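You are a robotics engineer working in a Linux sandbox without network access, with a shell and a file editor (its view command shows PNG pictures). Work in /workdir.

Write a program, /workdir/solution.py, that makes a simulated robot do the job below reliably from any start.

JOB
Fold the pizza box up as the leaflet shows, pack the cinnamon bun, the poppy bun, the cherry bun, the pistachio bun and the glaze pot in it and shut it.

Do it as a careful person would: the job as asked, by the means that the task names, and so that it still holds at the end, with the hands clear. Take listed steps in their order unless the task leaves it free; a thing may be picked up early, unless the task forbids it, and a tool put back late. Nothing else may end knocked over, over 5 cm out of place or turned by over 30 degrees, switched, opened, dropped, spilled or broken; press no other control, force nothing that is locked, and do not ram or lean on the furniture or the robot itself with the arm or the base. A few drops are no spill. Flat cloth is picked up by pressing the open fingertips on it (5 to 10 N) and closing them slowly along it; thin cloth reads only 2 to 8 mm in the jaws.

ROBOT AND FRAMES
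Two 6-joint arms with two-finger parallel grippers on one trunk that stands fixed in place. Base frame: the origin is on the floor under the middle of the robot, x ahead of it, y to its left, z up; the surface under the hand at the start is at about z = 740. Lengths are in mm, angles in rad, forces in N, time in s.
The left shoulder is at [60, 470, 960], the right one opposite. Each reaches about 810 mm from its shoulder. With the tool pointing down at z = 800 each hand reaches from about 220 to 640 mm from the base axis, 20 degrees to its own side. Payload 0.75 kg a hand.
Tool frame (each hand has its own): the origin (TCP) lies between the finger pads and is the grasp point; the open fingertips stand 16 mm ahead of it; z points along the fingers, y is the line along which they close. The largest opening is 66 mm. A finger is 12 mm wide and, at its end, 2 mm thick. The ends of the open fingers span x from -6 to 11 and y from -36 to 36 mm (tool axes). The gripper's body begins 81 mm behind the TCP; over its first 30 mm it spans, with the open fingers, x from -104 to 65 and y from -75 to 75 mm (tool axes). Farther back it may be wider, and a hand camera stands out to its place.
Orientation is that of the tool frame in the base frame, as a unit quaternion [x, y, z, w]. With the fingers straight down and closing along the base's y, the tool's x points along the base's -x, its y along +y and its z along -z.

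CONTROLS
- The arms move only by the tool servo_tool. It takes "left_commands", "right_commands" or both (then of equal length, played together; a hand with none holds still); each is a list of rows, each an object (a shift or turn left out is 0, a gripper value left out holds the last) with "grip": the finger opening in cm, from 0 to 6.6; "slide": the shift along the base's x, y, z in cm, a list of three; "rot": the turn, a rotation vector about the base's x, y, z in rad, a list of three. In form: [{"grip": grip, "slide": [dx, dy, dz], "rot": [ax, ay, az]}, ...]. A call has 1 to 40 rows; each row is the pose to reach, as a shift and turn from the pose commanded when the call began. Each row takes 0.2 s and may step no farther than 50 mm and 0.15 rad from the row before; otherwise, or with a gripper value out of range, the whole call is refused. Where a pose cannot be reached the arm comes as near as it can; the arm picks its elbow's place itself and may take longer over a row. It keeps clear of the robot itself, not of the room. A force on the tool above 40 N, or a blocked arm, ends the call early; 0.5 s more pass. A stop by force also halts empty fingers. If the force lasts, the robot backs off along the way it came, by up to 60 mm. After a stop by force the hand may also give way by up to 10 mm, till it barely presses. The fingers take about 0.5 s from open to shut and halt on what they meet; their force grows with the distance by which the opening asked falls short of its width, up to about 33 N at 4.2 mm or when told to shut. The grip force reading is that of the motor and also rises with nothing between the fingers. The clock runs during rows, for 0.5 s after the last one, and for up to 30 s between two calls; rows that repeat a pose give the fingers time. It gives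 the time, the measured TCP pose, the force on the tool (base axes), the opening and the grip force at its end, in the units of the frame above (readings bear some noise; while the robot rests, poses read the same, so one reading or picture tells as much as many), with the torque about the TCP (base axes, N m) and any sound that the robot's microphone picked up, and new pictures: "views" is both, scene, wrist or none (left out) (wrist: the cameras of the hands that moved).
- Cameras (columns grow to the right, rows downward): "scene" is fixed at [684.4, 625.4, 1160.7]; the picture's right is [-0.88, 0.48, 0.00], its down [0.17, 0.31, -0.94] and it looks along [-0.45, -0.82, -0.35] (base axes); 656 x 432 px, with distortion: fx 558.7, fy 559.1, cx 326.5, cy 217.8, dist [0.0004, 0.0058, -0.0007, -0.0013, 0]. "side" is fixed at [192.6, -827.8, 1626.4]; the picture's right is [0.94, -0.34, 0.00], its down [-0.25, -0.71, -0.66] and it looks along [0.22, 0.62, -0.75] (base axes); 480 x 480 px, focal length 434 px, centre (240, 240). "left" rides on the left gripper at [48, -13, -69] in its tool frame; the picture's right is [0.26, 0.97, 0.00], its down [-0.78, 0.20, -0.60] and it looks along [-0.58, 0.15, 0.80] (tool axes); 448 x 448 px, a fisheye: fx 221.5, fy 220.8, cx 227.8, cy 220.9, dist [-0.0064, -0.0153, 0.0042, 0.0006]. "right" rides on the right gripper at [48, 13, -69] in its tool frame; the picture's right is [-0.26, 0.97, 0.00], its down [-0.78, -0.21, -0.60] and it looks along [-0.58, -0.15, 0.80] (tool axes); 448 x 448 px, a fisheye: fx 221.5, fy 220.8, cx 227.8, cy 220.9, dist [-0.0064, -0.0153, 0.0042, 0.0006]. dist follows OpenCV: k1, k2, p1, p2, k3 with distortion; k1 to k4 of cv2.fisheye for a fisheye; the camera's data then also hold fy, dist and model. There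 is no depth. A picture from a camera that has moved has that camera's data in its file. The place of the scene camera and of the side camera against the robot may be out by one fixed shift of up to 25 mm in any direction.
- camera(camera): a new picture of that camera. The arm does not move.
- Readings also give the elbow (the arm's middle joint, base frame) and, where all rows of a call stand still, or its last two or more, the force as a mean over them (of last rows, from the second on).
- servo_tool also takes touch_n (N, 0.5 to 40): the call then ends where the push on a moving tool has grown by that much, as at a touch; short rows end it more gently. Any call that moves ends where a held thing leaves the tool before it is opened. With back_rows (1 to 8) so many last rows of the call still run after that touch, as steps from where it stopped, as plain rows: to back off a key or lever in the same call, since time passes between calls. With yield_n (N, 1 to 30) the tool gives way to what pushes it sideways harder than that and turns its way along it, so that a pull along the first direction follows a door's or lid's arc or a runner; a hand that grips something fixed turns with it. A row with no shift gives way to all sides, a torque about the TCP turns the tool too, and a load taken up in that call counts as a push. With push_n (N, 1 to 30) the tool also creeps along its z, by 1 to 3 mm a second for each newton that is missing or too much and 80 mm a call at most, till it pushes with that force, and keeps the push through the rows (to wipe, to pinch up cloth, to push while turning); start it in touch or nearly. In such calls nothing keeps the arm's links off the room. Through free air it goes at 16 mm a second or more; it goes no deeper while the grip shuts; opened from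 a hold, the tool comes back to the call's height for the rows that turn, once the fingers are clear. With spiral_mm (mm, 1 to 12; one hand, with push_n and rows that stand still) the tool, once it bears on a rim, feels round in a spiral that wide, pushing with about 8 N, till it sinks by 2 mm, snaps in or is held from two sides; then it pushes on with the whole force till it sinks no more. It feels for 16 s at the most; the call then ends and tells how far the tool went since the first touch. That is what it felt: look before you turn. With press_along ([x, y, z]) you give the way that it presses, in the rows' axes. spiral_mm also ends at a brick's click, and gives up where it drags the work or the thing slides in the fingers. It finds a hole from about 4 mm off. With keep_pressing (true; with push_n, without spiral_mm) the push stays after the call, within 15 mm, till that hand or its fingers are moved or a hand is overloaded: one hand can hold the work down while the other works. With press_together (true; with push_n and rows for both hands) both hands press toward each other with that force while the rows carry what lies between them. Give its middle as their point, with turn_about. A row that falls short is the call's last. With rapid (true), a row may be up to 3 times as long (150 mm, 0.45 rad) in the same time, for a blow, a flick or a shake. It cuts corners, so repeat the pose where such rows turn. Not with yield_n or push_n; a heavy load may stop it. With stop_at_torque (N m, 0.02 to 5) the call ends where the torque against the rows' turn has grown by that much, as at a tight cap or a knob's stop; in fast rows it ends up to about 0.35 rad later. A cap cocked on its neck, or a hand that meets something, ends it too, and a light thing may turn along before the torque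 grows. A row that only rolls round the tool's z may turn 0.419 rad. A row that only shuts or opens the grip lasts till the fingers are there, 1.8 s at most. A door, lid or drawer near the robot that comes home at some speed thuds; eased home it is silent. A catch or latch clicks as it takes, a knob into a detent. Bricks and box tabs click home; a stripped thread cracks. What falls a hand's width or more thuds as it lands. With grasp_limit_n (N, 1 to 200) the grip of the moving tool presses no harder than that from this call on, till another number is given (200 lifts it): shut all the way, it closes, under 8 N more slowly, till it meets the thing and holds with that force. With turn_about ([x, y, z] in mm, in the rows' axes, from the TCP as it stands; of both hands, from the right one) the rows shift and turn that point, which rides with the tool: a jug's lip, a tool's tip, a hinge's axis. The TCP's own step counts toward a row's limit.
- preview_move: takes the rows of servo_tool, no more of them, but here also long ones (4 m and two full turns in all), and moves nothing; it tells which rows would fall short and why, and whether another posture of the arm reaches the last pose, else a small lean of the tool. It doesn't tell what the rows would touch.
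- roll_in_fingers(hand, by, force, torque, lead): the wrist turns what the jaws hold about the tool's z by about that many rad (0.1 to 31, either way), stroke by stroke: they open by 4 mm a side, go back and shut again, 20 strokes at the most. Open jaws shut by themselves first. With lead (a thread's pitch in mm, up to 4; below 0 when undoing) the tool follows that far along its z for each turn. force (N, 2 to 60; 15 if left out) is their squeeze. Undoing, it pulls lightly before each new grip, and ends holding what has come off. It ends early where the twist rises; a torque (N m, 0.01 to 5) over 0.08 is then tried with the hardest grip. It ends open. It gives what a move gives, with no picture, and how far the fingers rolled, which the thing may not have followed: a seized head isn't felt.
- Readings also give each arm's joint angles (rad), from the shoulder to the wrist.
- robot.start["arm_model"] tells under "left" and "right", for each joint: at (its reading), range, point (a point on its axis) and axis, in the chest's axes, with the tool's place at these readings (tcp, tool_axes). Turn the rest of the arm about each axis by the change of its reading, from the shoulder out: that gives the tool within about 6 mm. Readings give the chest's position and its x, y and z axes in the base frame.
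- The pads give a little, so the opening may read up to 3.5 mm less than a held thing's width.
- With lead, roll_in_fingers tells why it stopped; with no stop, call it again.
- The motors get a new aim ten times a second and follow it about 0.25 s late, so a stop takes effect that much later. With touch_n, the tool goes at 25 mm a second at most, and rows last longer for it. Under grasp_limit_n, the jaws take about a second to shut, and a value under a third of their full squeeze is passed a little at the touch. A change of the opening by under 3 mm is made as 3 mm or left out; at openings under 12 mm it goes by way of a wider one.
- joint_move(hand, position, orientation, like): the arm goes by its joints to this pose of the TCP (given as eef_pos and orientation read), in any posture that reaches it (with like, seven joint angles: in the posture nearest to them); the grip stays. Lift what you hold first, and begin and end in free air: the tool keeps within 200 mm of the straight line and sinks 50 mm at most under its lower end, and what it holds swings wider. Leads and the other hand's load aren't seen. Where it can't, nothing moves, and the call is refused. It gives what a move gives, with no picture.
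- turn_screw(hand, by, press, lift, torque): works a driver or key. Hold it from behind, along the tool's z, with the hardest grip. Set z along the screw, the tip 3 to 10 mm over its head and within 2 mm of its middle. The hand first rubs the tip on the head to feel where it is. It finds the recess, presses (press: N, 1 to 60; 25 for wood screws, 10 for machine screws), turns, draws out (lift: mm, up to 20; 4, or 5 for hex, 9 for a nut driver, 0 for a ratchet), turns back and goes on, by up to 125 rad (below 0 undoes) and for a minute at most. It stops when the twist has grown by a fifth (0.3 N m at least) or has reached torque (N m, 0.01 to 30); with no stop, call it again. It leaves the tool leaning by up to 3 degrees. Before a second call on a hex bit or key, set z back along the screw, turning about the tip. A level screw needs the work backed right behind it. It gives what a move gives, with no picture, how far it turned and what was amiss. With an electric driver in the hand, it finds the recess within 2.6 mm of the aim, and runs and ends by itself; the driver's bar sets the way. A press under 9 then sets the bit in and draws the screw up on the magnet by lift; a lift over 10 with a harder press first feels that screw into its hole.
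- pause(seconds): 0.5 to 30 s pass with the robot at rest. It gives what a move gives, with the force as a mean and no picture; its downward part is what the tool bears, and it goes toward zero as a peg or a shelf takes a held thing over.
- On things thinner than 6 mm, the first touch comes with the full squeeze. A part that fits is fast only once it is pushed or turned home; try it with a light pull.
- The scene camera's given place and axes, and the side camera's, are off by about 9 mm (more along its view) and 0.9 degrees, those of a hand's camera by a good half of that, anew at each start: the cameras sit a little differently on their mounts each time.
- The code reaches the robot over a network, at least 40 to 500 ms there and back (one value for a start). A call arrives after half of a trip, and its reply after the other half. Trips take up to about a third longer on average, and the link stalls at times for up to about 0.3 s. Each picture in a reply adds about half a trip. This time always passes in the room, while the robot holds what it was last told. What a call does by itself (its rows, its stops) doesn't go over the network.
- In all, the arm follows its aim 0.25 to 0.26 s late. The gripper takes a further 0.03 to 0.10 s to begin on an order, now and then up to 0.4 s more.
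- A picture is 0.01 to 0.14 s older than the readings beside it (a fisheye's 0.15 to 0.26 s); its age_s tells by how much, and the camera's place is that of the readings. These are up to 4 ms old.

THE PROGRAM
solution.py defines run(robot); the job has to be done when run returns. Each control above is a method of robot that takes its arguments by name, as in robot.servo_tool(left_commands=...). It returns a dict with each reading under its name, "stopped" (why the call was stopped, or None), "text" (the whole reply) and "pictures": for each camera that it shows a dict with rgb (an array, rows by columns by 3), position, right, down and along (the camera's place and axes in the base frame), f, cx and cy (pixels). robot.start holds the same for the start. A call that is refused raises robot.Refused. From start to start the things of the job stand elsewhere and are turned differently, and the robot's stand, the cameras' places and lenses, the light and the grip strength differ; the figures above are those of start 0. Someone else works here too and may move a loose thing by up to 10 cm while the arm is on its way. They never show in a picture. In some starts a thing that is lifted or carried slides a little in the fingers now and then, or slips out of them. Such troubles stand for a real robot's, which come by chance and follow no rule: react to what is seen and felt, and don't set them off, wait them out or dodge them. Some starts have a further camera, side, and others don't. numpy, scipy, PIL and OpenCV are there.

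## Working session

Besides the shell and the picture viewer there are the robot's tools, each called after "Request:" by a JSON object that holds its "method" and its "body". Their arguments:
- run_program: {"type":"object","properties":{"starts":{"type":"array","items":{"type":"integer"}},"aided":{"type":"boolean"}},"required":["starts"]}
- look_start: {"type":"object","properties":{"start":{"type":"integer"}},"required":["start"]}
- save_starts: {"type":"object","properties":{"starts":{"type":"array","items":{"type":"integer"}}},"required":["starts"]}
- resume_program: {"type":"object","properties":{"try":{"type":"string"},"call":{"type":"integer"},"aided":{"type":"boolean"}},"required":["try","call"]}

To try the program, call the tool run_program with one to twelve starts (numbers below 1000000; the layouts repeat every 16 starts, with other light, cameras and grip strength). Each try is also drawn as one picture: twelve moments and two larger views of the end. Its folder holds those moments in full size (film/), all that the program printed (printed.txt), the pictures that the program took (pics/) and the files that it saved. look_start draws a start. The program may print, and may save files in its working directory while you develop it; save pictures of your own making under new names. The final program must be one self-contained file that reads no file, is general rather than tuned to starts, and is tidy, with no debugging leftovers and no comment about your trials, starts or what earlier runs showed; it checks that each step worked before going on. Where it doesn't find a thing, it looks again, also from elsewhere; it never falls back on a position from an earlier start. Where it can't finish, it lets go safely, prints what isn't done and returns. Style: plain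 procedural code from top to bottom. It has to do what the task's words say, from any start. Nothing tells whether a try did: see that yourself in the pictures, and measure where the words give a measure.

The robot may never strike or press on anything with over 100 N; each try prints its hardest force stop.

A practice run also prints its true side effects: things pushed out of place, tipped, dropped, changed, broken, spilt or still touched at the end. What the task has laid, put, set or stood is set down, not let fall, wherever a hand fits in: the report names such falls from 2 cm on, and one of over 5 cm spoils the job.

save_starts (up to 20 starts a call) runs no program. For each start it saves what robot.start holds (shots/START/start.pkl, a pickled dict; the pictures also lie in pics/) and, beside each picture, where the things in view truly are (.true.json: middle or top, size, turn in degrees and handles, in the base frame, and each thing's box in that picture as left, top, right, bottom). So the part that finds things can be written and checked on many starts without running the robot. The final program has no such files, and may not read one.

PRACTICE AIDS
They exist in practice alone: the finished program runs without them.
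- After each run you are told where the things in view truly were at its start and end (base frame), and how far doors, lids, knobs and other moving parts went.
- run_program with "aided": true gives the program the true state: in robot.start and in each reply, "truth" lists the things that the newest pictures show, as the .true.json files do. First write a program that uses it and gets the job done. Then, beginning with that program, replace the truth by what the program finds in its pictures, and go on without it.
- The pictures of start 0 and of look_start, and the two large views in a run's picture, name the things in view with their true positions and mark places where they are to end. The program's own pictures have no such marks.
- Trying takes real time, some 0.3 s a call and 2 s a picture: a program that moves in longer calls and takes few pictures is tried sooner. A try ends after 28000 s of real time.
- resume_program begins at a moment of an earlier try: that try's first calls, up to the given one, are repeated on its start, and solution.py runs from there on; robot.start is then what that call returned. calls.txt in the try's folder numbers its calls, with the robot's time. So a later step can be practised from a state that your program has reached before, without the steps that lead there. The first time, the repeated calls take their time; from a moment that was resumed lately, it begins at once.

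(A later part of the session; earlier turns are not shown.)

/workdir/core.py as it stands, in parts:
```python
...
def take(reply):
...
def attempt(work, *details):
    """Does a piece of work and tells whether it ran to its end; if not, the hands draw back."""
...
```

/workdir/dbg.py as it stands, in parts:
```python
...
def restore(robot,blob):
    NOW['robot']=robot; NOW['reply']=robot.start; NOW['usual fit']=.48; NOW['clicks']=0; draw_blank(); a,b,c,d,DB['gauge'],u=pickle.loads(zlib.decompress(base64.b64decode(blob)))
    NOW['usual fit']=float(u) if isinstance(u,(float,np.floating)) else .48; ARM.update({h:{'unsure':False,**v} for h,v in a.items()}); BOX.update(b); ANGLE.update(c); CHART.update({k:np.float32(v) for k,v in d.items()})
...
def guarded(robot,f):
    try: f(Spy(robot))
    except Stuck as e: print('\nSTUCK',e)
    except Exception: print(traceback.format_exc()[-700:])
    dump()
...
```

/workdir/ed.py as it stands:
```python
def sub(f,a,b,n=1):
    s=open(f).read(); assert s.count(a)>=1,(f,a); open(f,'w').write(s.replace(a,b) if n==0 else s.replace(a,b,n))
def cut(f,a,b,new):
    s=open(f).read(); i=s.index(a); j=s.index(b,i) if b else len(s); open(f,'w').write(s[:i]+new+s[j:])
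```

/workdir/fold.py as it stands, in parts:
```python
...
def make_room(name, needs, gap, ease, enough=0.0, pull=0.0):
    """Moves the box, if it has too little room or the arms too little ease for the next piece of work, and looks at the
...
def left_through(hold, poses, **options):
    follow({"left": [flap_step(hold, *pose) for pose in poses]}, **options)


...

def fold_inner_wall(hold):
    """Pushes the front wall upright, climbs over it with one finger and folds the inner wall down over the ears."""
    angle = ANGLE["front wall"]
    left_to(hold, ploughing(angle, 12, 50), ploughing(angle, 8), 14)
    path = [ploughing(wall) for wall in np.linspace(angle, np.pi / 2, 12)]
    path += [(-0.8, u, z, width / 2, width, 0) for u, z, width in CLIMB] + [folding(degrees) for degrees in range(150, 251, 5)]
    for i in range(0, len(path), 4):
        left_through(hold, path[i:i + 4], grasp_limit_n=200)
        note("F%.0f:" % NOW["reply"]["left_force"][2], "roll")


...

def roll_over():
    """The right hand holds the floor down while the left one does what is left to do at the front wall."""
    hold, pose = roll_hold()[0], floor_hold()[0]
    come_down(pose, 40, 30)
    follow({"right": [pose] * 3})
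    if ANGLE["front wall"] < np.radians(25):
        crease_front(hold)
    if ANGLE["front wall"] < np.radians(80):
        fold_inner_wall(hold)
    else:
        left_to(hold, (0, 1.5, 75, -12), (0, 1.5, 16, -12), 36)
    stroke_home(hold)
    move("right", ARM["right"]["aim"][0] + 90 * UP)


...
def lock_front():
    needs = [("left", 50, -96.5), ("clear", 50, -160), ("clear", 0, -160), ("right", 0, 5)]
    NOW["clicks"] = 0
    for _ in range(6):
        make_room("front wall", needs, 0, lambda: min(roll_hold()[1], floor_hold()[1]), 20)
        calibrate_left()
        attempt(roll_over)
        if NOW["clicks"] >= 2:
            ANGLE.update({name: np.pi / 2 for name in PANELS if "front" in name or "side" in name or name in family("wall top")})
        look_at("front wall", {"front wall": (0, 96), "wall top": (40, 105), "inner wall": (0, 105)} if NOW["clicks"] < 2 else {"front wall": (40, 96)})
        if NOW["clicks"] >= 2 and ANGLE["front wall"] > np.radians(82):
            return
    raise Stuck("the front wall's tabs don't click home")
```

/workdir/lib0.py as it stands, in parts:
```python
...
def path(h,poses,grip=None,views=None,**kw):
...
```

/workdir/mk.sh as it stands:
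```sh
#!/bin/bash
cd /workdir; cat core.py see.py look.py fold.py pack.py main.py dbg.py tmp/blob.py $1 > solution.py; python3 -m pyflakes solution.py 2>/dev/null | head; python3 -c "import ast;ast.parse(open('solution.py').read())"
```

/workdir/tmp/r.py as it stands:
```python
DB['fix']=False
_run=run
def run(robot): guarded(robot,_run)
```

```bash
cd /workdir && for r in runs/097_* runs/088_*; do echo $r; grep -o 'F-\?[0-9]*:[0-9-]*/[0-9-]*/[0-9-]*' $r/notes.txt | tr '\n' ' ' | cut -c1-700; echo; done; cat nt.sh; cat mock.py | head -60
```

```text
runs/097_start177
F-1:49/51/5 F5:70/51/5 F6:90/50/5 F-9:92/49/5 F5:91/54/5 F6:92/55/8 F8:92/58/15 F16:92/57/28 F18:92/57/34 F31:92/59/34 F22:91/68/24 F3:57/53/16 F4:76/52/16 F7:92/49/16 F-8:92/49/16 F4:93/50/15 F5:94/49/15 F8:94/53/19 F17:94/55/24 F4:52/53/16 F5:64/53/16 F5:82/53/16 F-6:80/52/16 F4:78/55/16 F5:83/57/16 F5:86/59/23 F6:89/67/28 F9:91/64/43 F6:88/97/42 F-4:89/97/59 

runs/097_start178
F-2:46/54/-0 F5:66/54/-0 F6:89/54/-0 F-5:89/53/-0 F6:88/58/2 F6:91/58/4 F8:91/60/13 F10:91/58/33 F13:91/52/57 F4:89/96/53 F-8:89/90/72 

runs/097_start179
F-2:46/54/0 F5:70/54/0 F4:90/54/0 F-6:87/52/0 F5:88/58/2 F4:91/58/4 F9:91/61/11 F11:91/59/31 F13:91/52/57 F2:89/96/52 F-7:89/96/64 

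runs/097_start180
F-1:45/52/4 F5:66/52/4 F6:86/52/4 F-6:86/51/4 F4:88/54/4 F6:90/56/6 F6:91/58/14 F11:91/56/34 F7:91/49/62 F3:88/91/60 F0:89/96/64 

runs/097_start181
F-1:49/53/0 F6:68/53/0 F5:90/52/0 F-5:89/52/0 F5:91/56/2 F6:91/59/4 F8:91/64/14 F13:91/63/30 F8:90/70/48 F8:90/97/48 F2:90/97/60 

runs/097_start190
F-4:51/53/1 F4:68/53/1 F6:90/52/1 F-6:92/52/1 F6:90/57/1 F6:92/58/3 F9:92/58/14 F11:91/57/34 F12:91/50/58 F-0:89/96/52 F-3:90/93/66 

runs/088_start160
F-2:48/52/3 F5:67/52/3 F6:89/51/3 F-6:91/50/3 F6:87/56/4 F5:90/57/6 F8:91/59/14 F11:91/57/33 F11:91/50/58 F2:90/97/53 F1:90/97/62 

runs/088_start163

runs/088_start164

runs/088_start169
F-1:47/53/2 F6:65/53/2 F5:88/52/2 F-5:87/52/2 F4:88/55/2 F6:90/57/5 F8:91/59/12 F11:91/56/34 F3:89/68/53 F6:88/88/58 F-1:89/96/63 

runs/088_start171
F-0:49/54/0 F6:67/54/0 F6:89/51/0 F-5:91/51/0 F4:90/55/2 F6:91/58/5 F9:91/63/13 F11:91/62/30 F2:89/84/45 F3:89/96/52 F-3:89/97/60 

runs/088_start174

#!/bin/bash
# nt.sh dir [grep pattern] : compact notes
cat $1/notes.txt | tr -d '\n' | sed 's/CP /\nCP /g; s/ e-\?[0-3]\.[0-9],-\?[0-3]\.[0-9],-\?[0-1]\.[0-9]//g; s/the force on the tool passed its limit at//g; s/(the readings are from after the stop); the comman[a-z]*//g; s/ out of reach, approached as far as the arm can: row [0-9]* (row [0-9]*: the arm would//g' | sed "s/ f[0-9]*\/1 / /g; s/\([0-9][0-9] \)\{10,\}\[[^]]*\] cal\( \[[^]]*\]\)\{3\}/CAL/g; s/{0\.[6-9][0-9] }[a-z]*:-\?[0-2],-\?[0-2],-\?[0-2] //g; s/(0\.[6-9][0-9] [^)]*)[a-z]*:-\?[0-3],-\?[0-3],-\?[0-2] /. /g" | grep -E "${2:-.}"
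# mock.py run [failrate seed]: kinematic dry run of the whole chain from a run's 'sides' checkpoint
import sys,glob,pickle,zlib,inspect,random,time
src=''.join(open('/workdir/'+f).read() for f in ('core.py','see.py','look.py','fold.py','pack.py','main.py'))
exec(compile(src,'all','exec'))
np.set_printoptions(precision=1,suppress=True,linewidth=200)
def note(tag,what=None):
    if tag[:1]=='[' or tag in('NOREACH','REFUSED') or tag.startswith('SHORT'): print(tag,end=' ')
def checkpoint(tag): pass
d=sorted(glob.glob('/workdir/runs/%s*'%sys.argv[1]))[0]; FAIL=float(sys.argv[2]) if len(sys.argv)>2 else 0; random.seed(int(sys.argv[3]) if len(sys.argv)>3 else 0)
a,b,c,ch,g,u=pickle.loads(zlib.decompress(list(pickle.load(open(d+'/cp.pkl','rb')).values())[0][1]))
TRUTH=pickle.load(open(d+'/log.pkl','rb'))[-1]['truth']; lay=int(d.split('start')[-1])%16
ST=pickle.load(open('/workdir/shots/%d/start.pkl'%lay,'rb'))
import json
T={}
for f in glob.glob('/workdir/shots/%d/pics/*.true.json'%lay):
    j=json.load(open(f)); T.update({t['name']:t for t in (j if isinstance(j,list) else j['things'])})
REAL={k:np.r_[T[k]['centre'][:2],TABLE+10] for k in GOODS}; TA=dict(ANGLE)
def stack(): return {f.function:f.frame for f in inspect.stack(0)}
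class Mock:
    class Refused(Exception): pass
    start=ST
    def __init__(s):
        s.pose={h:(np.array(ST[h+'_eef_pos'],float),Rotation.from_quat(ST[h+'_orientation']).as_matrix()) for h in('left','right')}; s.w={'left':66,'right':66}; s.calls=0; s.t=0; s.q={h:np.array(ST[h+'_joint angles']) for h in s.w}
    def reply(s,text='',stopped=None):
        s.calls+=1; r={'text':text,'stopped':stopped,'time_s':s.t}
        for h,(p,R) in s.pose.items():
            q=inverse(h,p+TIP*R[:,2],R)
            if q is None or (q<JOINT_LO-.02).any() or (q>JOINT_HI+.02).any(): r['text']+='\n'+h+' hand out of reach'; print('OOR',[k for k in stack()][4:7],end=' '); q=s.q[h][[0,1,3,4,5,6]]; t,R=forward(h,q); s.pose[h]=(t-TIP*R[:,2],R)
            else: s.q[h]=np.insert(q+joint_lag(h,q,ARM[h]['side']),2,0)
            t,R=forward(h,s.q[h][[0,1,3,4,5,6]])
            r.update({h+'_joint angles':s.q[h],h+'_grip_width':s.w[h],h+'_eef_pos':t-TIP*R[:,2],h+'_orientation':Rotation.from_matrix(R).as_quat(),h+'_force':[0,0,0],h+'_gripper_force':0})
        return r
    def servo_tool(s,**k):
        S=stack(); text=''; gap=99
        for h in s.w:
            rows=k.get(h+'_commands')
            if rows:
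                assert len(rows)<=40; last=(np.zeros(3),np.eye(3))
                for r in rows:
                    cur=(np.array(r['slide'])*10,turn(r['rot'])); assert np.linalg.norm(cur[0]-last[0])<=50 and np.linalg.norm(turn_between(last[1],cur[1]))<=.15 and 0<=r['grip']<=6.6; last=cur; RR=cur[1]@s.pose[h][1]; gap=min(gap,body_gap(s.pose[h][0]+cur[0]+TIP*RR[:,2],RR))
                p,R=s.pose[h]; s.pose[h]=(p+cur[0],cur[1]@R); s.t+=.2*len(rows)+.5
                s.w[h]=max(10*r['grip']+12*('bite' in S and r['grip']<6),39 if 'carry' in S else 9 if ('stroke_home' in S or 'swing_lid' in S and h=='left') else 2)
        if gap<-4: print('BODY%.0f'%gap,[k for k in S][4:7],end=' ')
        if random.random()<FAIL: print('STOP@',[k for k in S][4:6],end=' '); return s.reply('stopped in row 1','force')
        if 'stroke_home' in S and k.get('grasp_limit_n')==9: text='heard: click click'
        return s.reply(text)
    def pause(s,seconds):
        S=stack(); s.t+=seconds
        if seconds>3:
            for f in ('bite','pinch_over'):
                if f in S: n=S[f].f_locals['name']; TA[n]=np.radians(min(np.degrees(TA[n])+18,40) if f=='bite' else 87 if n!='wall top' else 60)
            if 'fold_ear' in S: TA[S['turn_ear_in'].f_locals['name']]=1.4
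            if 'crease_front' in S: TA['front wall']=.6
            if 'crease_back_wall' in S: TA['back wall']=.37
            if 'shut_lid' in S and 'swing_lid' not in S: TA['back wall']=TA['lid']=np.pi/2
        return s.reply()
    def joint_move(s,hand,position,orientation,like): s.pose[hand]=(np.array(position),Rotation.from_quat(orientation).as_matrix()); return s.reply()
    def camera(s,camera): s.calls+=1; return {'pictures':{camera:None}}
def as_view(hand,q,p): return {'hand':hand,'q':q}
def track(views,ranges):
```

```bash
cd /workdir && python3 - <<'E'
from ed import *
sub('fold.py','''def fold_inner_wall(hold):
    """Pushes the front wall upright, climbs over it with one finger and folds the inner wall down over the ears."""
''','''def fold_inner_wall(hold, slack):
    """Pushes the front wall nearly upright, climbs over it with one finger and folds the inner wall down over the ears.
    Till the last steps the hand keeps slack mm outward, since a wall that is pushed past upright jams."""
''')
sub('fold.py','''    for i in range(0, len(path), 4):
        left_through(hold, path[i:i + 4], grasp_limit_n=200)
''','''    path = [(tilt, u + slack * min((len(path) - 1 - i) / 7, 1), *rest) for i, (tilt, u, *rest) in enumerate(path)]
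    for i in range(0, len(path), 4):
        left_through(hold, path[i:i + 4], grasp_limit_n=200)
''')
sub('fold.py','def roll_over():','def roll_over(slack):')
sub('fold.py','        fold_inner_wall(hold)\n','        fold_inner_wall(hold, slack)\n')
sub('fold.py','''    for _ in range(6):
        make_room("front wall", needs, 0''','''    for slack in (2, 4, 2, 5, 0, 3):
        make_room("front wall", needs, 0''')
sub('fold.py','attempt(roll_over)','attempt(roll_over, slack)')
E
python3 mock.py 078_start103 | tail -5; cat res.py; cat tmp/e0.py | head -30; ./nt.sh runs/097_start177 "CP roll "
```

```text
|2 rs0 |2 rs18 |2 rs36 |2 rs87 |2 ls0 |2 ls18 |2 ls36 |2 ls87 |2 rfe0 |2 rfe80 rs87 |2 lfe0 |2 lfe80 ls87 |2 lbe0 |2 lbe80 ls87 |2 rbe0 |2 rbe80 rs87 |2 wt0 |2 wt18 |2 wt36 |2 wt40 |2 wt60 [room -89,-1.00>16 to 354,-138 y180] |2 [room 16,0.11] |2 |2 fw90 |2 f0 |2 f18 |2 f36 |2 f87 |2 rw0 [room -44,-0.33>44 to 438,-378 y180] |2 |2 rw18 |2 rw36 |2 rw87 |2 lw0 [room 36,-0.10>40 to 384,-420 y192] |2 |2 lw18 |2 lw36 |2 lw87 |2 f87 [room 41,-1.00>4 to 330,-78 y180] |2 [room 4,0.12] [cin r 0.099 l0.30] [pop l 0.048 l0.42] [che l 0.061 l0.42] [pis l 0.094 l0.00] [gla l 0.109 l-0.30] |2 |2 |2 bw21 l0 |2 l90 
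END layout 7 calls 709 t 1358 cpu 24 box [330. -78. 740.] 180
# res.py run tag : prints call number, writes tmp/blob.py
import sys,glob,pickle,base64
cp=pickle.load(open(sorted(glob.glob('runs/%s*/cp.pkl'%sys.argv[1]))[0],'rb'))
print({k:v[0] for k,v in cp.items()})
open('tmp/blob.py','w').write('BLOB=%r\n'%base64.b64encode(cp[sys.argv[2]][1]).decode())
DB['fix']=False
def snap(tag,cams=('right',)):
    for cam in cams:
        p=NOW['robot'].camera(camera=cam)['pictures'][cam]
        cv2.imwrite('snap_%s_%s.png'%(tag,cam),p['rgb'][:,:,::-1])
    for k in ('pizza box lid',):
        if k in DB['fresh']: print(k[10:],np.round(TR[k].get('pivot',TR[k]['centre']),1),end=' ')
_follow=follow
def slow(paths,**o):
    p=paths.get('right'); n=DB.get('slow')
    if n and p and len(p) in DB['lens']:
        for i in range(0,len(p),n):
            _follow({'right':p[i:i+n]},**o); diag(DB['name'],'%d/%d'%(i,len(p)))
    else:
        _follow(paths,**o)
        if DB.get('on'): diag(DB['name'],'all%d'%len(p))
follow=slow
_come=come_down
def come_down(*a):
    _come(*a); DB['on']=True
CP roll call 428 t=975 box 353,-272 y180 [room -76,-1.00>42 to 330,-138 y180] | CAL | w2.2-0/55/4 68/32/0 37/51/5 F-1:49/51/5 F5:70/51/5 F6:90/50/5 F-9:92/49/5 F5:91/54/5 F6:92/55/8 F8:92/58/15 F16:92/57/28 F18:92/57/34 F31:92/59/34 F22:91/68/24 SHORT ['stopped in row 2 (left hand):  41 N '] |fw 41(51) wt 87(53) iw 86(16) [room 18,-0.21>44 to 348,-132 y180] | CAL | F3:57/53/16 F4:76/52/16 F7:92/49/16 F-8:92/49/16 F4:93/50/15 F5:94/49/15 F8:94/53/19 F17:94/55/24 SHORT ['stopped in row 5 (left hand):  40 N '] |fw 44(52) wt 107(53) iw 81(16) f100/3 [room 17,-0.07>44 to 342,-132 y180] | f89/2 CAL | F4:52/53/16 F5:64/53/16 F5:82/53/16 F-6:80/52/16 F4:78/55/16 F5:83/57/16 F5:86/59/23 F6:89/67/28 F9:91/64/43 F6:88/97/42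 ~ F-4:89/97/59 w19.4 g20:89/96/64 w18.0 g30:89/91/71 w18.0 g30:89/90/72 w17.6 g28:89/90/73 w17.6 g28:89/89/74 w17.3 g28:89/88/75 S w17.6 z21.5 F16 89/88/76 [] w16.9 g5:89/87/78 w15.8 g15:89/84/81 w14.4 g31:89/81/87 w14.0 g31:89/79/88 w13.7 g31:89/78/91 w13.3 g31:89/77/92 S w13.7 z24.9 F21 89/76/93 [] w13.7 g22:89/76/94 w13.7 g10:89/76/95 w13.0 g16:89/74/97 w10.1 g17:90/70/107 w9.0 g18:90/69/109 S w8.6 z19.2 F21 90/80/100 ['click, click'] |fw 91(90) 
```

```bash
cd /workdir && python3 res.py 097_start177 roll && cat > tmp/e.py <<'E'
DB['fix']=False
def go(robot):
    restore(robot,BLOB); take(robot.start)
    lock_front()
def run(robot): guarded(robot,go)
E
./mk.sh tmp/e.py; : > tmp/blob.py; ls runs | tail -8
```

```text
{'raise_sides': 54, 'turn_ears_in': 234, 'roll_front': 338, 'roll': 428, 'raise_lid_flaps': 746, 'pack': 1045, 'close_box': 1223, 'end': 1278}
095_start160
096_start148
097_start177
097_start178
097_start179
097_start180
097_start181
097_start190
```

Request:
{"method": "resume_program", "body": {"try": "097_start177", "call": 428, "aided": true}}

```text
start 177: the program ran to its end; ended at 1447 s after 214 calls; force stops 2, the hardest at 40 N; side effects: none; picture: runs/098_start177/film.png
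truly, at the start (base frame, mm): pizza box middle [346.0, -193.0, 741.0], turned 179.0 degrees; cinnamon bun middle [338.0, 108.0, 762.0]; pizza box inside top [346.0, -194.0, 743.0], turned 179.0 degrees; poppy bun middle [342.0, 198.0, 762.0]; cherry bun middle [428.0, 104.0, 762.0]; pistachio bun middle [432.0, 194.0, 762.0]; glaze pot middle [518.0, 100.0, 764.0], turned -92.0 degrees; dark serving board middle [430.0, 149.0, 745.0], turned -92.0 degrees; pizza box front wall middle [349.0, -69.0, 741.0], turned to -0.0 degrees (shut 90.0, open 0.0); pizza box wall top middle [349.0, -40.0, 741.0], turned to -0.0 degrees (shut 90.0, open 0.0); pizza box inner wall middle [350.0, -10.0, 741.0], turned to 0.0 degrees (shut 90.0, open 0.0); pizza box right front ear middle [231.0, -68.0, 741.0], turned to -0.0 degrees (shut 90.0, open 0.0); pizza box left front ear middle [467.0, -73.0, 741.0], turned to -0.0 degrees (shut 90.0, open 0.0); pizza box right side middle [228.0, -190.0, 741.0], turned to 0.0 degrees (shut 90.0, open 0.0); pizza box left side middle [464.0, -195.0, 741.0], turned to 0.0 degrees (shut 90.0, open 0.0); pizza box back wall middle [344.0, -316.0, 741.0], turned to -0.0 degrees (shut 90.0, open 0.0)
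truly, at the end (base frame, mm): pizza box middle [345.0, -143.0, 741.0], turned -179.0 degrees; cinnamon bun middle [338.0, 108.0, 762.0]; pizza box inside top [345.0, -145.0, 743.0], turned -179.0 degrees; poppy bun middle [342.0, 198.0, 762.0]; cherry bun middle [428.0, 104.0, 762.0]; pistachio bun middle [432.0, 194.0, 762.0]; glaze pot middle [518.0, 100.0, 764.0], turned -92.0 degrees; pizza box wall top middle [344.0, -50.0, 795.0], turned to 80.2 degrees (shut 90.0, open 0.0); pizza box right front ear middle [281.0, -51.0, 769.0], turned to 89.6 degrees (shut 90.0, open 0.0); pizza box front wall middle [344.0, -47.0, 768.0], turned to 89.5 degrees (shut 90.0, open 0.0); pizza box inner wall middle [344.0, -54.0, 770.0], turned to 98.9 degrees (shut 90.0, open 0.0); pizza box right side middle [253.0, -144.0, 768.0], turned to 88.7 degrees (shut 90.0, open 0.0); pizza box left front ear middle [407.0, -49.0, 769.0], turned to 89.6 degrees (shut 90.0, open 0.0); pizza box left side middle [437.0, -142.0, 768.0], turned to 88.7 degrees (shut 90.0, open 0.0); pizza box right back ear middle [283.0, -240.0, 769.0], turned to 84.9 degrees (shut 90.0, open 0.0); dark serving board middle [430.0, 149.0, 745.0], turned -92.0 degrees
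truly, parts that move: pizza box front wall turns from 90 (shut) to 0 (open) degrees: -0 at the start, -0.2 to 94.1 on the way, 89.5 at the end; pizza box wall top turns from 90 (shut) to 0 (open) degrees: -0 at the start, -0.1 to 98.2 on the way, 80.2 at the end; pizza box inner wall turns from 90 (shut) to 0 (open) degrees: 0 at the start, -0.1 to 108.8 on the way, 98.9 at the end; pizza box right front ear turns from 90 (shut) to 0 (open) degrees: -0 at the start, -10.9 to 141.8 on the way, 89.6 at the end; pizza box left front ear turns from 90 (shut) to 0 (open) degrees: -0 at the start, -11 to 144.1 on the way, 89.6 at the end; pizza box right side turns from 90 (shut) to 0 (open) degrees: 0 at the start, 0 to 141.3 on the way, 88.7 at the end; pizza box left side turns from 90 (shut) to 0 (open) degrees: 0 at the start, 0 to 141.4 on the way, 88.7 at the end; pizza box back wall turns from 90 (shut) to 0 (open) degrees: -0 at the start, -0.5 to 0.2 on the way, 0 at the end
```

```bash
cd /workdir && ./nt.sh runs/098_start177
```

```text
[room -76,-1.00>42 to 330,-138 y180] | CAL | w2.2-0/55/4 68/32/-0 37/51/5 F-2:48/51/5 F5:68/51/5 F6:90/50/5 F-8:92/49/5 F4:94/54/5 F6:93/55/6 F7:93/61/11 F15:93/63/17 F23:92/65/20 F36:92/68/21 F26:91/78/9 SHORT ['stopped in row 2 (left hand):  40 N '] |fw 53(51) wt 64(53) iw 51(8) [room 13,-0.24>44 to 348,-132 y180] | CAL | F3:58/52/8 F4:70/52/8 F5:84/52/8 F-7:87/51/8 F4:85/53/8 F5:85/62/9 F5:88/62/14 F7:89/80/17 F6:90/98/21 F7:90/98/44 ~ F7:90/97/62 w20.5 g28:89/94/66 w20.2 g28:89/93/69 w19.8 g27:89/91/71 w19.4 g26:89/90/72 w19.1 g25:89/89/74 w18.7 g23:89/88/76 S w19.1 z20.3 F17 89/87/76 [] w18.0 g12:89/86/79 w15.8 g17:89/80/87 w14.0 g19:89/75/95 w10.4 g20:90/70/106 w9.4 g24:90/70/109 S w9.0 z18.9 F15 90/80/100 ['click, click']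 |fw 91(90) 
```

```bash
cd /workdir && python3 - <<'E'
from ed import *
sub('fold.py','for slack in (2, 4, 2, 5, 0, 3):','for slack in (4, 6, 3, 7, 1, 5):')
E
python3 mock.py 078_start103 | tail -1; ./mk.sh tmp/r.py && echo built
```

```text
END layout 7 calls 709 t 1358 cpu 31 box [330. -78. 740.] 180
built
```

Request:
{"method": "run_program", "body": {"starts": [198,199,200,202,204,205], "aided": true}}

```text
start 198: the program ran to its end; ended at 2776 s after 1286 calls; force stops 0; side effects: none; picture: runs/099_start198/film.png
truly, at the start (base frame, mm): pizza box middle [490.0, -259.0, 741.0], turned 156.0 degrees; cinnamon bun middle [427.0, 35.0, 762.0]; pizza box inside top [489.0, -261.0, 743.0], turned 156.0 degrees; poppy bun middle [398.0, 120.0, 762.0]; cherry bun middle [512.0, 63.0, 762.0]; pistachio bun middle [483.0, 148.0, 762.0]; glaze pot middle [597.0, 92.0, 764.0], turned -71.0 degrees; pizza box right side middle [383.0, -210.0, 741.0], turned to 0.0 degrees (shut 90.0, open 0.0); pizza box right back ear middle [332.0, -322.0, 741.0], turned to 0.0 degrees (shut 90.0, open 0.0); pizza box right front ear middle [433.0, -99.0, 741.0], turned to -0.0 degrees (shut 90.0, open 0.0); pizza box back wall middle [439.0, -371.0, 741.0], turned to -0.0 degrees (shut 90.0, open 0.0); pizza box front wall middle [541.0, -147.0, 741.0], turned to -0.0 degrees (shut 90.0, open 0.0); pizza box right lid wing middle [291.0, -437.0, 741.0], turned to 0.0 degrees (shut 90.0, open 0.0); pizza box wall top middle [554.0, -120.0, 741.0], turned to -0.0 degrees (shut 90.0, open 0.0); pizza box inner wall middle [566.0, -93.0, 741.0], turned to 0.0 degrees (shut 90.0, open 0.0); pizza box lid middle [390.0, -479.0, 741.0], turned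 to -0.0 degrees (shut 90.0, open 0.0)
truly, at the end (base frame, mm): pizza box middle [386.0, -121.0, 741.0], turned -179.0 degrees; cinnamon bun middle [343.0, -163.0, 755.0]; pizza box inside top [386.0, -123.0, 743.0], turned -179.0 degrees; poppy bun middle [432.0, -160.0, 755.0]; cherry bun middle [429.0, -79.0, 755.0]; pistachio bun middle [345.0, -81.0, 755.0]; glaze pot middle [387.0, -110.0, 757.0], turned -57.0 degrees; pizza box right back ear middle [325.0, -216.0, 768.0], turned to 90.0 degrees (shut 90.0, open 0.0); pizza box back wall middle [388.0, -218.0, 768.0], turned to 90.4 degrees (shut 90.0, open 0.0); pizza box left back ear middle [450.0, -213.0, 768.0], turned to 90.0 degrees (shut 90.0, open 0.0); dark serving board middle [501.0, 117.0, 745.0], turned -74.0 degrees; pizza box lid middle [386.0, -126.0, 793.0], turned to 90.5 degrees (shut 90.0, open 0.0); pizza box right lid wing middle [298.0, -125.0, 772.0], turned to 88.0 degrees (shut 90.0, open 0.0); pizza box right side middle [294.0, -123.0, 768.0], turned to 89.3 degrees (shut 90.0, open 0.0); pizza box left lid wing middle [473.0, -120.0, 772.0], turned to 88.0 degrees (shut 90.0, open 0.0); pizza box left side middle [477.0, -119.0, 768.0], turned to 89.3 degrees (shut 90.0, open 0.0)
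truly, parts that move: pizza box right side turns from 90 (shut) to 0 (open) degrees: 0 at the start, 0 to 140.1 on the way, 89.3 at the end; pizza box right back ear turns from 90 (shut) to 0 (open) degrees: 0 at the start, -8.4 to 148 on the way, 90 at the end; pizza box right front ear turns from 90 (shut) to 0 (open) degrees: -0 at the start, -8.2 to 146.5 on the way, 89.6 at the end; pizza box back wall turns from 90 (shut) to 0 (open) degrees: -0 at the start, -0.4 to 90.4 on the way, 90.4 at the end; pizza box front wall turns from 90 (shut) to 0 (open) degrees: -0 at the start, -0.2 to 91.5 on the way, 89.5 at the end; pizza box right lid wing turns from 90 (shut) to 0 (open) degrees: 0 at the start, 0 to 144.5 on the way, 88 at the end; pizza box wall top turns from 90 (shut) to 0 (open) degrees: -0 at the start, -0 to 96.7 on the way, 81.6 at the end; pizza box inner wall turns from 90 (shut) to 0 (open) degrees: 0 at the start, -3 to 109.3 on the way, 97.6 at the end

start 199: the program ran to its end; ended at 2741 s after 1256 calls; force stops 0; side effects: none; picture: runs/099_start199/film.png
truly, at the start (base frame, mm): pizza box middle [422.0, -260.0, 741.0], turned -178.0 degrees; cinnamon bun middle [379.0, 77.0, 762.0]; pizza box inside top [422.0, -262.0, 743.0], turned -178.0 degrees; poppy bun middle [376.0, 167.0, 762.0]; cherry bun middle [470.0, 80.0, 762.0]; pistachio bun middle [465.0, 170.0, 762.0]; glaze pot middle [559.0, 84.0, 764.0], turned -88.0 degrees; pizza box left side middle [540.0, -255.0, 741.0], turned to 0.0 degrees (shut 90.0, open 0.0); pizza box front wall middle [417.0, -137.0, 741.0], turned to -0.0 degrees (shut 90.0, open 0.0); pizza box right side middle [304.0, -265.0, 741.0], turned to 0.0 degrees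 (shut 90.0, open 0.0); pizza box back wall middle [427.0, -383.0, 741.0], turned to -0.0 degrees (shut 90.0, open 0.0); dark serving board middle [467.0, 126.0, 745.0], turned -88.0 degrees; pizza box wall top middle [415.0, -107.0, 741.0], turned to -0.0 degrees (shut 90.0, open 0.0); pizza box left front ear middle [535.0, -132.0, 741.0], turned to -0.0 degrees (shut 90.0, open 0.0); pizza box right front ear middle [299.0, -143.0, 741.0], turned to -0.0 degrees (shut 90.0, open 0.0); pizza box left back ear middle [545.0, -377.0, 741.0], turned to 0.0 degrees (shut 90.0, open 0.0)
truly, at the end (base frame, mm): pizza box middle [332.0, -72.0, 741.0], turned -180.0 degrees; cinnamon bun middle [289.0, -117.0, 755.0]; pizza box inside top [332.0, -74.0, 743.0], turned -180.0 degrees; poppy bun middle [376.0, -110.0, 755.0]; cherry bun middle [372.0, -28.0, 754.0]; pistachio bun middle [290.0, -28.0, 755.0]; glaze pot middle [333.0, -79.0, 757.0], turned -155.0 degrees; pizza box back wall middle [332.0, -168.0, 768.0], turned to 90.4 degrees (shut 90.0, open 0.0); dark serving board middle [467.0, 126.0, 745.0], turned -88.0 degrees; pizza box left back ear middle [394.0, -165.0, 768.0], turned to 90.0 degrees (shut 90.0, open 0.0); pizza box right back ear middle [270.0, -165.0, 768.0], turned to 90.0 degrees (shut 90.0, open 0.0); pizza box wall top middle [332.0, 21.0, 795.0], turned to 81.7 degrees (shut 90.0, open 0.0); pizza box front wall middle [332.0, 25.0, 768.0], turned to 89.5 degrees (shut 90.0, open 0.0); pizza box left front ear middle [394.0, 21.0, 768.0], turned to 89.6 degrees (shut 90.0, open 0.0); pizza box inner wall middle [332.0, 18.0, 769.0], turned to 97.4 degrees (shut 90.0, open 0.0); pizza box right front ear middle [269.0, 21.0, 768.0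], turned to 89.6 degrees (shut 90.0, open 0.0)
truly, parts that move: pizza box left side turns from 90 (shut) to 0 (open) degrees: 0 at the start, 0 to 141.5 on the way, 89.5 at the end; pizza box front wall turns from 90 (shut) to 0 (open) degrees: -0 at the start, -0.2 to 90.7 on the way, 89.5 at the end; pizza box right side turns from 90 (shut) to 0 (open) degrees: 0 at the start, 0 to 140.3 on the way, 89.5 at the end; pizza box back wall turns from 90 (shut) to 0 (open) degrees: -0 at the start, -0.3 to 90.4 on the way, 90.4 at the end; pizza box wall top turns from 90 (shut) to 0 (open) degrees: -0 at the start, -0.1 to 97.8 on the way, 81.7 at the end; pizza box left front ear turns from 90 (shut) to 0 (open) degrees: -0 at the start, -11.2 to 142.4 on the way, 89.6 at the end; pizza box right front ear turns from 90 (shut) to 0 (open) degrees: -0 at the start, -8.7 to 145 on the way, 89.6 at the end; pizza box left back ear turns from 90 (shut) to 0 (open) degrees: 0 at the start, -11.4 to 144.8 on the way, 90 at the end

start 200: the program ran to its end; ended at 2876 s after 1271 calls; force stops 0; side effects: none; picture: runs/099_start200/film.png
truly, at the start (base frame, mm): pizza box middle [349.0, -216.0, 741.0], turned 149.0 degrees; cinnamon bun middle [318.0, 96.0, 762.0]; pizza box inside top [349.0, -218.0, 743.0], turned 149.0 degrees; poppy bun middle [318.0, 186.0, 762.0]; cherry bun middle [408.0, 97.0, 762.0]; pistachio bun middle [407.0, 186.0, 762.0]; glaze pot middle [498.0, 97.0, 764.0], turned -90.0 degrees; pizza box right side middle [248.0, -156.0, 741.0], turned to 0.0 degrees (shut 90.0, open 0.0); pizza box right front ear middle [310.0, -51.0, 741.0], turned to 0.0 degrees (shut 90.0, open 0.0); dark serving board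 middle [408.0, 142.0, 745.0], turned -90.0 degrees; pizza box front wall middle [412.0, -110.0, 741.0], turned to -0.0 degrees (shut 90.0, open 0.0); pizza box wall top middle [427.0, -84.0, 741.0], turned to -0.0 degrees (shut 90.0, open 0.0); pizza box right back ear middle [185.0, -262.0, 741.0], turned to 0.0 degrees (shut 90.0, open 0.0); pizza box inner wall middle [442.0, -59.0, 741.0], turned to -0.0 degrees (shut 90.0, open 0.0); pizza box back wall middle [287.0, -322.0, 741.0], turned to -0.0 degrees (shut 90.0, open 0.0); pizza box left side middle [451.0, -276.0, 741.0], turned to -0.0 degrees (shut 90.0, open 0.0)
truly, at the end (base frame, mm): pizza box middle [310.0, -58.0, 741.0], turned -178.0 degrees; cinnamon bun middle [271.0, -105.0, 755.0]; pizza box inside top [310.0, -60.0, 743.0], turned -178.0 degrees; poppy bun middle [356.0, -104.0, 755.0]; cherry bun middle [349.0, -20.0, 755.0]; pistachio bun middle [267.0, -16.0, 755.0]; glaze pot middle [310.0, -63.0, 757.0], turned -148.0 degrees; dark serving board middle [408.0, 142.0, 745.0], turned -90.0 degrees; pizza box back wall middle [312.0, -155.0, 768.0], turned to 90.5 degrees (shut 90.0, open 0.0); pizza box left back ear middle [375.0, -149.0, 768.0], turned to 90.3 degrees (shut 90.0, open 0.0); pizza box right back ear middle [250.0, -153.0, 768.0], turned to 90.3 degrees (shut 90.0, open 0.0); dark trug handle middle [675.0, 390.0, 748.0], turned -90.0 degrees; pizza box wall top middle [307.0, 35.0, 795.0], turned to 80.8 degrees (shut 90.0, open 0.0); box leaflet middle [735.0, -394.0, 873.0], turned -104.0 degrees; pizza box front wall middle [307.0, 38.0, 768.0], turned to 89.5 degrees (shut 90.0, open 0.0); pizza box left front ear middle [369.0, 37.0, 768.0], turned to 89.6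 degrees (shut 90.0, open 0.0)
truly, parts that move: pizza box right side turns from 90 (shut) to 0 (open) degrees: 0 at the start, 0 to 141 on the way, 89.5 at the end; pizza box right front ear turns from 90 (shut) to 0 (open) degrees: 0 at the start, -10.3 to 146.4 on the way, 89.6 at the end; pizza box front wall turns from 90 (shut) to 0 (open) degrees: -0 at the start, -0.1 to 91.3 on the way, 89.5 at the end; pizza box wall top turns from 90 (shut) to 0 (open) degrees: -0 at the start, -0 to 97.1 on the way, 80.8 at the end; pizza box right back ear turns from 90 (shut) to 0 (open) degrees: 0 at the start, -10.5 to 144.4 on the way, 90.3 at the end; pizza box inner wall turns from 90 (shut) to 0 (open) degrees: -0 at the start, -4 to 108.2 on the way, 98.4 at the end; pizza box back wall turns from 90 (shut) to 0 (open) degrees: -0 at the start, -0.6 to 90.5 on the way, 90.5 at the end; pizza box left side turns from 90 (shut) to 0 (open) degrees: -0 at the start, -0 to 141.6 on the way, 89.5 at the end

start 202: the program ran to its end; ended at 2324 s after 1098 calls; force stops 0; side effects: none; picture: runs/099_start202/film.png
truly, at the start (base frame, mm): pizza box middle [478.0, -324.0, 741.0], turned 144.0 degrees; cinnamon bun middle [355.0, 35.0, 762.0]; pizza box inside top [477.0, -325.0, 743.0], turned 144.0 degrees; poppy bun middle [362.0, 125.0, 762.0]; cherry bun middle [445.0, 28.0, 762.0]; pistachio bun middle [451.0, 118.0, 762.0]; glaze pot middle [535.0, 22.0, 764.0], turned -94.0 degrees; dark serving board middle [448.0, 73.0, 745.0], turned -94.0 degrees; pizza box right side middle [383.0, -254.0, 741.0], turned to 0.0 degrees (shut 90.0, open 0.0); pizza box right front ear middle [456.0, -155.0, 741.0], turned to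 -0.0 degrees (shut 90.0, open 0.0); pizza box right back ear middle [311.0, -353.0, 741.0], turned to 0.0 degrees (shut 90.0, open 0.0); pizza box front wall middle [551.0, -224.0, 741.0], turned to -0.0 degrees (shut 90.0, open 0.0); pizza box wall top middle [569.0, -200.0, 741.0], turned to -0.0 degrees (shut 90.0, open 0.0); pizza box back wall middle [406.0, -423.0, 741.0], turned to -0.0 degrees (shut 90.0, open 0.0); pizza box inner wall middle [586.0, -177.0, 741.0], turned to 0.0 degrees (shut 90.0, open 0.0); pizza box right lid wing middle [247.0, -458.0, 741.0], turned to 0.0 degrees (shut 90.0, open 0.0)
truly, at the end (base frame, mm): pizza box middle [334.0, -119.0, 741.0], turned -180.0 degrees; cinnamon bun middle [292.0, -158.0, 755.0]; pizza box inside top [334.0, -121.0, 743.0], turned -180.0 degrees; poppy bun middle [374.0, -156.0, 755.0]; cherry bun middle [374.0, -76.0, 755.0]; pistachio bun middle [295.0, -75.0, 755.0]; glaze pot middle [338.0, -121.0, 757.0], turned -123.0 degrees; pizza box back wall middle [335.0, -216.0, 768.0], turned to 90.4 degrees (shut 90.0, open 0.0); pizza box left back ear middle [397.0, -212.0, 768.0], turned to 90.0 degrees (shut 90.0, open 0.0); pizza box right back ear middle [273.0, -213.0, 768.0], turned to 90.1 degrees (shut 90.0, open 0.0); pizza box lid middle [334.0, -124.0, 791.0], turned to 91.6 degrees (shut 90.0, open 0.0); dark serving board middle [448.0, 74.0, 745.0], turned -94.0 degrees; pizza box left lid wing middle [422.0, -120.0, 770.0], turned to 88.0 degrees (shut 90.0, open 0.0); pizza box right lid wing middle [247.0, -122.0, 770.0], turned to 88.0 degrees (shut 90.0, open 0.0); pizza box left side middle [426.0, -119.0, 768.0], turned to 89.5 degrees (shut 90.0, open 0.0); pizza box right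 side middle [243.0, -120.0, 768.0], turned to 89.5 degrees (shut 90.0, open 0.0)
truly, parts that move: pizza box right side turns from 90 (shut) to 0 (open) degrees: 0 at the start, 0 to 141.1 on the way, 89.5 at the end; pizza box right front ear turns from 90 (shut) to 0 (open) degrees: -0 at the start, -10.3 to 145.1 on the way, 89.6 at the end; pizza box right back ear turns from 90 (shut) to 0 (open) degrees: 0 at the start, -10.6 to 143.9 on the way, 90.1 at the end; pizza box front wall turns from 90 (shut) to 0 (open) degrees: -0 at the start, -0.1 to 91.3 on the way, 89.5 at the end; pizza box wall top turns from 90 (shut) to 0 (open) degrees: -0 at the start, -0 to 96.2 on the way, 81.6 at the end; pizza box back wall turns from 90 (shut) to 0 (open) degrees: -0 at the start, -0.6 to 90.4 on the way, 90.4 at the end; pizza box inner wall turns from 90 (shut) to 0 (open) degrees: 0 at the start, -3.3 to 104.7 on the way, 97.6 at the end; pizza box right lid wing turns from 90 (shut) to 0 (open) degrees: 0 at the start, 0 to 145.2 on the way, 88 at the end

start 204: the program ran to its end; ended at 2174 s after 1003 calls; force stops 0; side effects: none; picture: runs/099_start204/film.png
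truly, at the start (base frame, mm): pizza box middle [432.0, -182.0, 741.0], turned -178.0 degrees; cinnamon bun middle [420.0, 111.0, 762.0]; pizza box inside top [432.0, -184.0, 743.0], turned -178.0 degrees; poppy bun middle [391.0, 196.0, 762.0]; cherry bun middle [506.0, 140.0, 762.0]; pistachio bun middle [477.0, 224.0, 762.0]; glaze pot middle [591.0, 169.0, 764.0], turned -71.0 degrees; pizza box right front ear middle [310.0, -64.0, 741.0], turned to -0.0 degrees (shut 90.0, open 0.0); pizza box right side middle [314.0, -186.0, 741.0], turned to 0.0 degrees (shut 90.0, open 0.0); pizza box front wall middle [428.0, -59.0, 741.0], turned to -0.0 degrees (shut 90.0, open 0.0); pizza box wall top middle [427.0, -29.0, 741.0], turned to -0.0 degrees (shut 90.0, open 0.0); pizza box inner wall middle [426.0, 0.0, 741.0], turned to 0.0 degrees (shut 90.0, open 0.0); pizza box right back ear middle [319.0, -309.0, 741.0], turned to 0.0 degrees (shut 90.0, open 0.0); pizza box left front ear middle [546.0, -56.0, 741.0], turned to -0.0 degrees (shut 90.0, open 0.0); pizza box back wall middle [437.0, -305.0, 741.0], turned to -0.0 degrees (shut 90.0, open 0.0); pizza box left side middle [550.0, -178.0, 741.0], turned to 0.0 degrees (shut 90.0, open 0.0)
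truly, at the end (base frame, mm): pizza box middle [387.0, -33.0, 741.0], turned -179.0 degrees; cinnamon bun middle [344.0, -72.0, 755.0]; pizza box inside top [387.0, -35.0, 743.0], turned -179.0 degrees; poppy bun middle [425.0, -71.0, 755.0]; cherry bun middle [425.0, 14.0, 755.0]; pistachio bun middle [344.0, 7.0, 755.0]; glaze pot middle [389.0, -32.0, 757.0], turned -41.0 degrees; dark serving board middle [492.0, 190.0, 745.0], turned -74.0 degrees; pizza box wall top middle [385.0, 60.0, 795.0], turned to 81.8 degrees (shut 90.0, open 0.0); pizza box front wall middle [385.0, 64.0, 768.0], turned to 89.5 degrees (shut 90.0, open 0.0); pizza box right front ear middle [323.0, 59.0, 768.0], turned to 89.6 degrees (shut 90.0, open 0.0); pizza box inner wall middle [385.0, 57.0, 769.0], turned to 97.4 degrees (shut 90.0, open 0.0); pizza box lid flap middle [385.0, 53.0, 766.0], turned to 88.6 degrees (shut 90.0, open 0.0); pizza box right back ear middle [326.0, -127.0, 768.0], turned to 89.9 degrees (shut 90.0, open 0.0); pizza box left front ear middle [448.0, 61.0, 768.0], turned to 89.6 degrees (shut 90.0, open 0.0); pizza box back wall middle [388.0, -130.0, 768.0], turned to 90.4 degrees (shut 90.0, open 0.0)
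truly, parts that move: pizza box right front ear turns from 90 (shut) to 0 (open) degrees: -0 at the start, -10.5 to 145.9 on the way, 89.6 at the end; pizza box right side turns from 90 (shut) to 0 (open) degrees: 0 at the start, 0 to 141.1 on the way, 89.5 at the end; pizza box front wall turns from 90 (shut) to 0 (open) degrees: -0 at the start, -0.2 to 91.3 on the way, 89.5 at the end; pizza box wall top turns from 90 (shut) to 0 (open) degrees: -0 at the start, -0 to 97.7 on the way, 81.8 at the end; pizza box inner wall turns from 90 (shut) to 0 (open) degrees: 0 at the start, -3.6 to 102.9 on the way, 97.4 at the end; pizza box right back ear turns from 90 (shut) to 0 (open) degrees: 0 at the start, -10.7 to 145.5 on the way, 89.9 at the end; pizza box left front ear turns from 90 (shut) to 0 (open) degrees: -0 at the start, -10.6 to 143.2 on the way, 89.6 at the end; pizza box back wall turns from 90 (shut) to 0 (open) degrees: -0 at the start, -0.5 to 90.4 on the way, 90.4 at the end

start 205: the program ran to its end; ended at 2035 s after 976 calls; force stops 0; side effects: none; picture: runs/099_start205/film.png
truly, at the start (base frame, mm): pizza box middle [379.0, -114.0, 741.0], turned 146.0 degrees; cinnamon bun middle [333.0, 192.0, 762.0]; pizza box inside top [378.0, -115.0, 743.0], turned 146.0 degrees; poppy bun middle [327.0, 281.0, 762.0]; cherry bun middle [423.0, 197.0, 762.0]; pistachio bun middle [416.0, 287.0, 762.0]; glaze pot middle [512.0, 203.0, 764.0], turned -86.0 degrees; pizza box right front ear middle [350.0, 54.0, 741.0], turned to -0.0 degrees (shut 90.0, open 0.0); pizza box right side middle [281.0, -48.0, 741.0], turned to 0.0 degrees (shut 90.0, open 0.0); pizza box front wall middle [448.0, -12.0, 741.0], turned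 to -0.0 degrees (shut 90.0, open 0.0); pizza box wall top middle [465.0, 13.0, 741.0], turned to -0.0 degrees (shut 90.0, open 0.0); pizza box inner wall middle [481.0, 37.0, 741.0], turned to -0.0 degrees (shut 90.0, open 0.0); pizza box right back ear middle [212.0, -149.0, 741.0], turned to 0.0 degrees (shut 90.0, open 0.0); pizza box left front ear middle [545.0, -79.0, 741.0], turned to -0.0 degrees (shut 90.0, open 0.0); dark serving board middle [420.0, 242.0, 745.0], turned -86.0 degrees; pizza box left side middle [477.0, -180.0, 741.0], turned to -0.0 degrees (shut 90.0, open 0.0)
truly, at the end (base frame, mm): pizza box middle [294.0, 30.0, 741.0], turned -180.0 degrees; cinnamon bun middle [254.0, -17.0, 755.0]; pizza box inside top [294.0, 28.0, 743.0], turned -180.0 degrees; poppy bun middle [337.0, -18.0, 755.0]; cherry bun middle [336.0, 70.0, 755.0]; pistachio bun middle [254.0, 70.0, 755.0]; glaze pot middle [294.0, 25.0, 757.0], turned -146.0 degrees; dark serving board middle [420.0, 242.0, 745.0], turned -86.0 degrees; pizza box wall top middle [294.0, 123.0, 795.0], turned to 80.9 degrees (shut 90.0, open 0.0); pizza box front wall middle [294.0, 126.0, 768.0], turned to 89.5 degrees (shut 90.0, open 0.0); pizza box left front ear middle [356.0, 123.0, 768.0], turned to 89.6 degrees (shut 90.0, open 0.0); pizza box inner wall middle [294.0, 119.0, 769.0], turned to 98.2 degrees (shut 90.0, open 0.0); pizza box lid flap middle [294.0, 116.0, 766.0], turned to 88.7 degrees (shut 90.0, open 0.0); dark trug handle middle [675.0, 490.0, 748.0], turned -90.0 degrees; pizza box lid middle [294.0, 25.0, 791.0], turned to 91.6 degrees (shut 90.0, open 0.0); pizza box left side middle [386.0, 30.0, 768.0], turned to 89.5 degrees (shut 90.0, open 0.0)
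truly, parts that move: pizza box right front ear turns from 90 (shut) to 0 (open) degrees: -0 at the start, -10.2 to 144.1 on the way, 89.6 at the end; pizza box right side turns from 90 (shut) to 0 (open) degrees: 0 at the start, 0 to 141 on the way, 89.5 at the end; pizza box front wall turns from 90 (shut) to 0 (open) degrees: -0 at the start, -0.2 to 91.3 on the way, 89.5 at the end; pizza box wall top turns from 90 (shut) to 0 (open) degrees: -0 at the start, -0 to 96.8 on the way, 80.9 at the end; pizza box inner wall turns from 90 (shut) to 0 (open) degrees: -0 at the start, -2.6 to 108.4 on the way, 98.2 at the end; pizza box right back ear turns from 90 (shut) to 0 (open) degrees: 0 at the start, -10.5 to 144.9 on the way, 90 at the end; pizza box left front ear turns from 90 (shut) to 0 (open) degrees: -0 at the start, -11 to 142.4 on the way, 89.6 at the end; pizza box left side turns from 90 (shut) to 0 (open) degrees: -0 at the start, -0 to 141.4 on the way, 89.5 at the end
```

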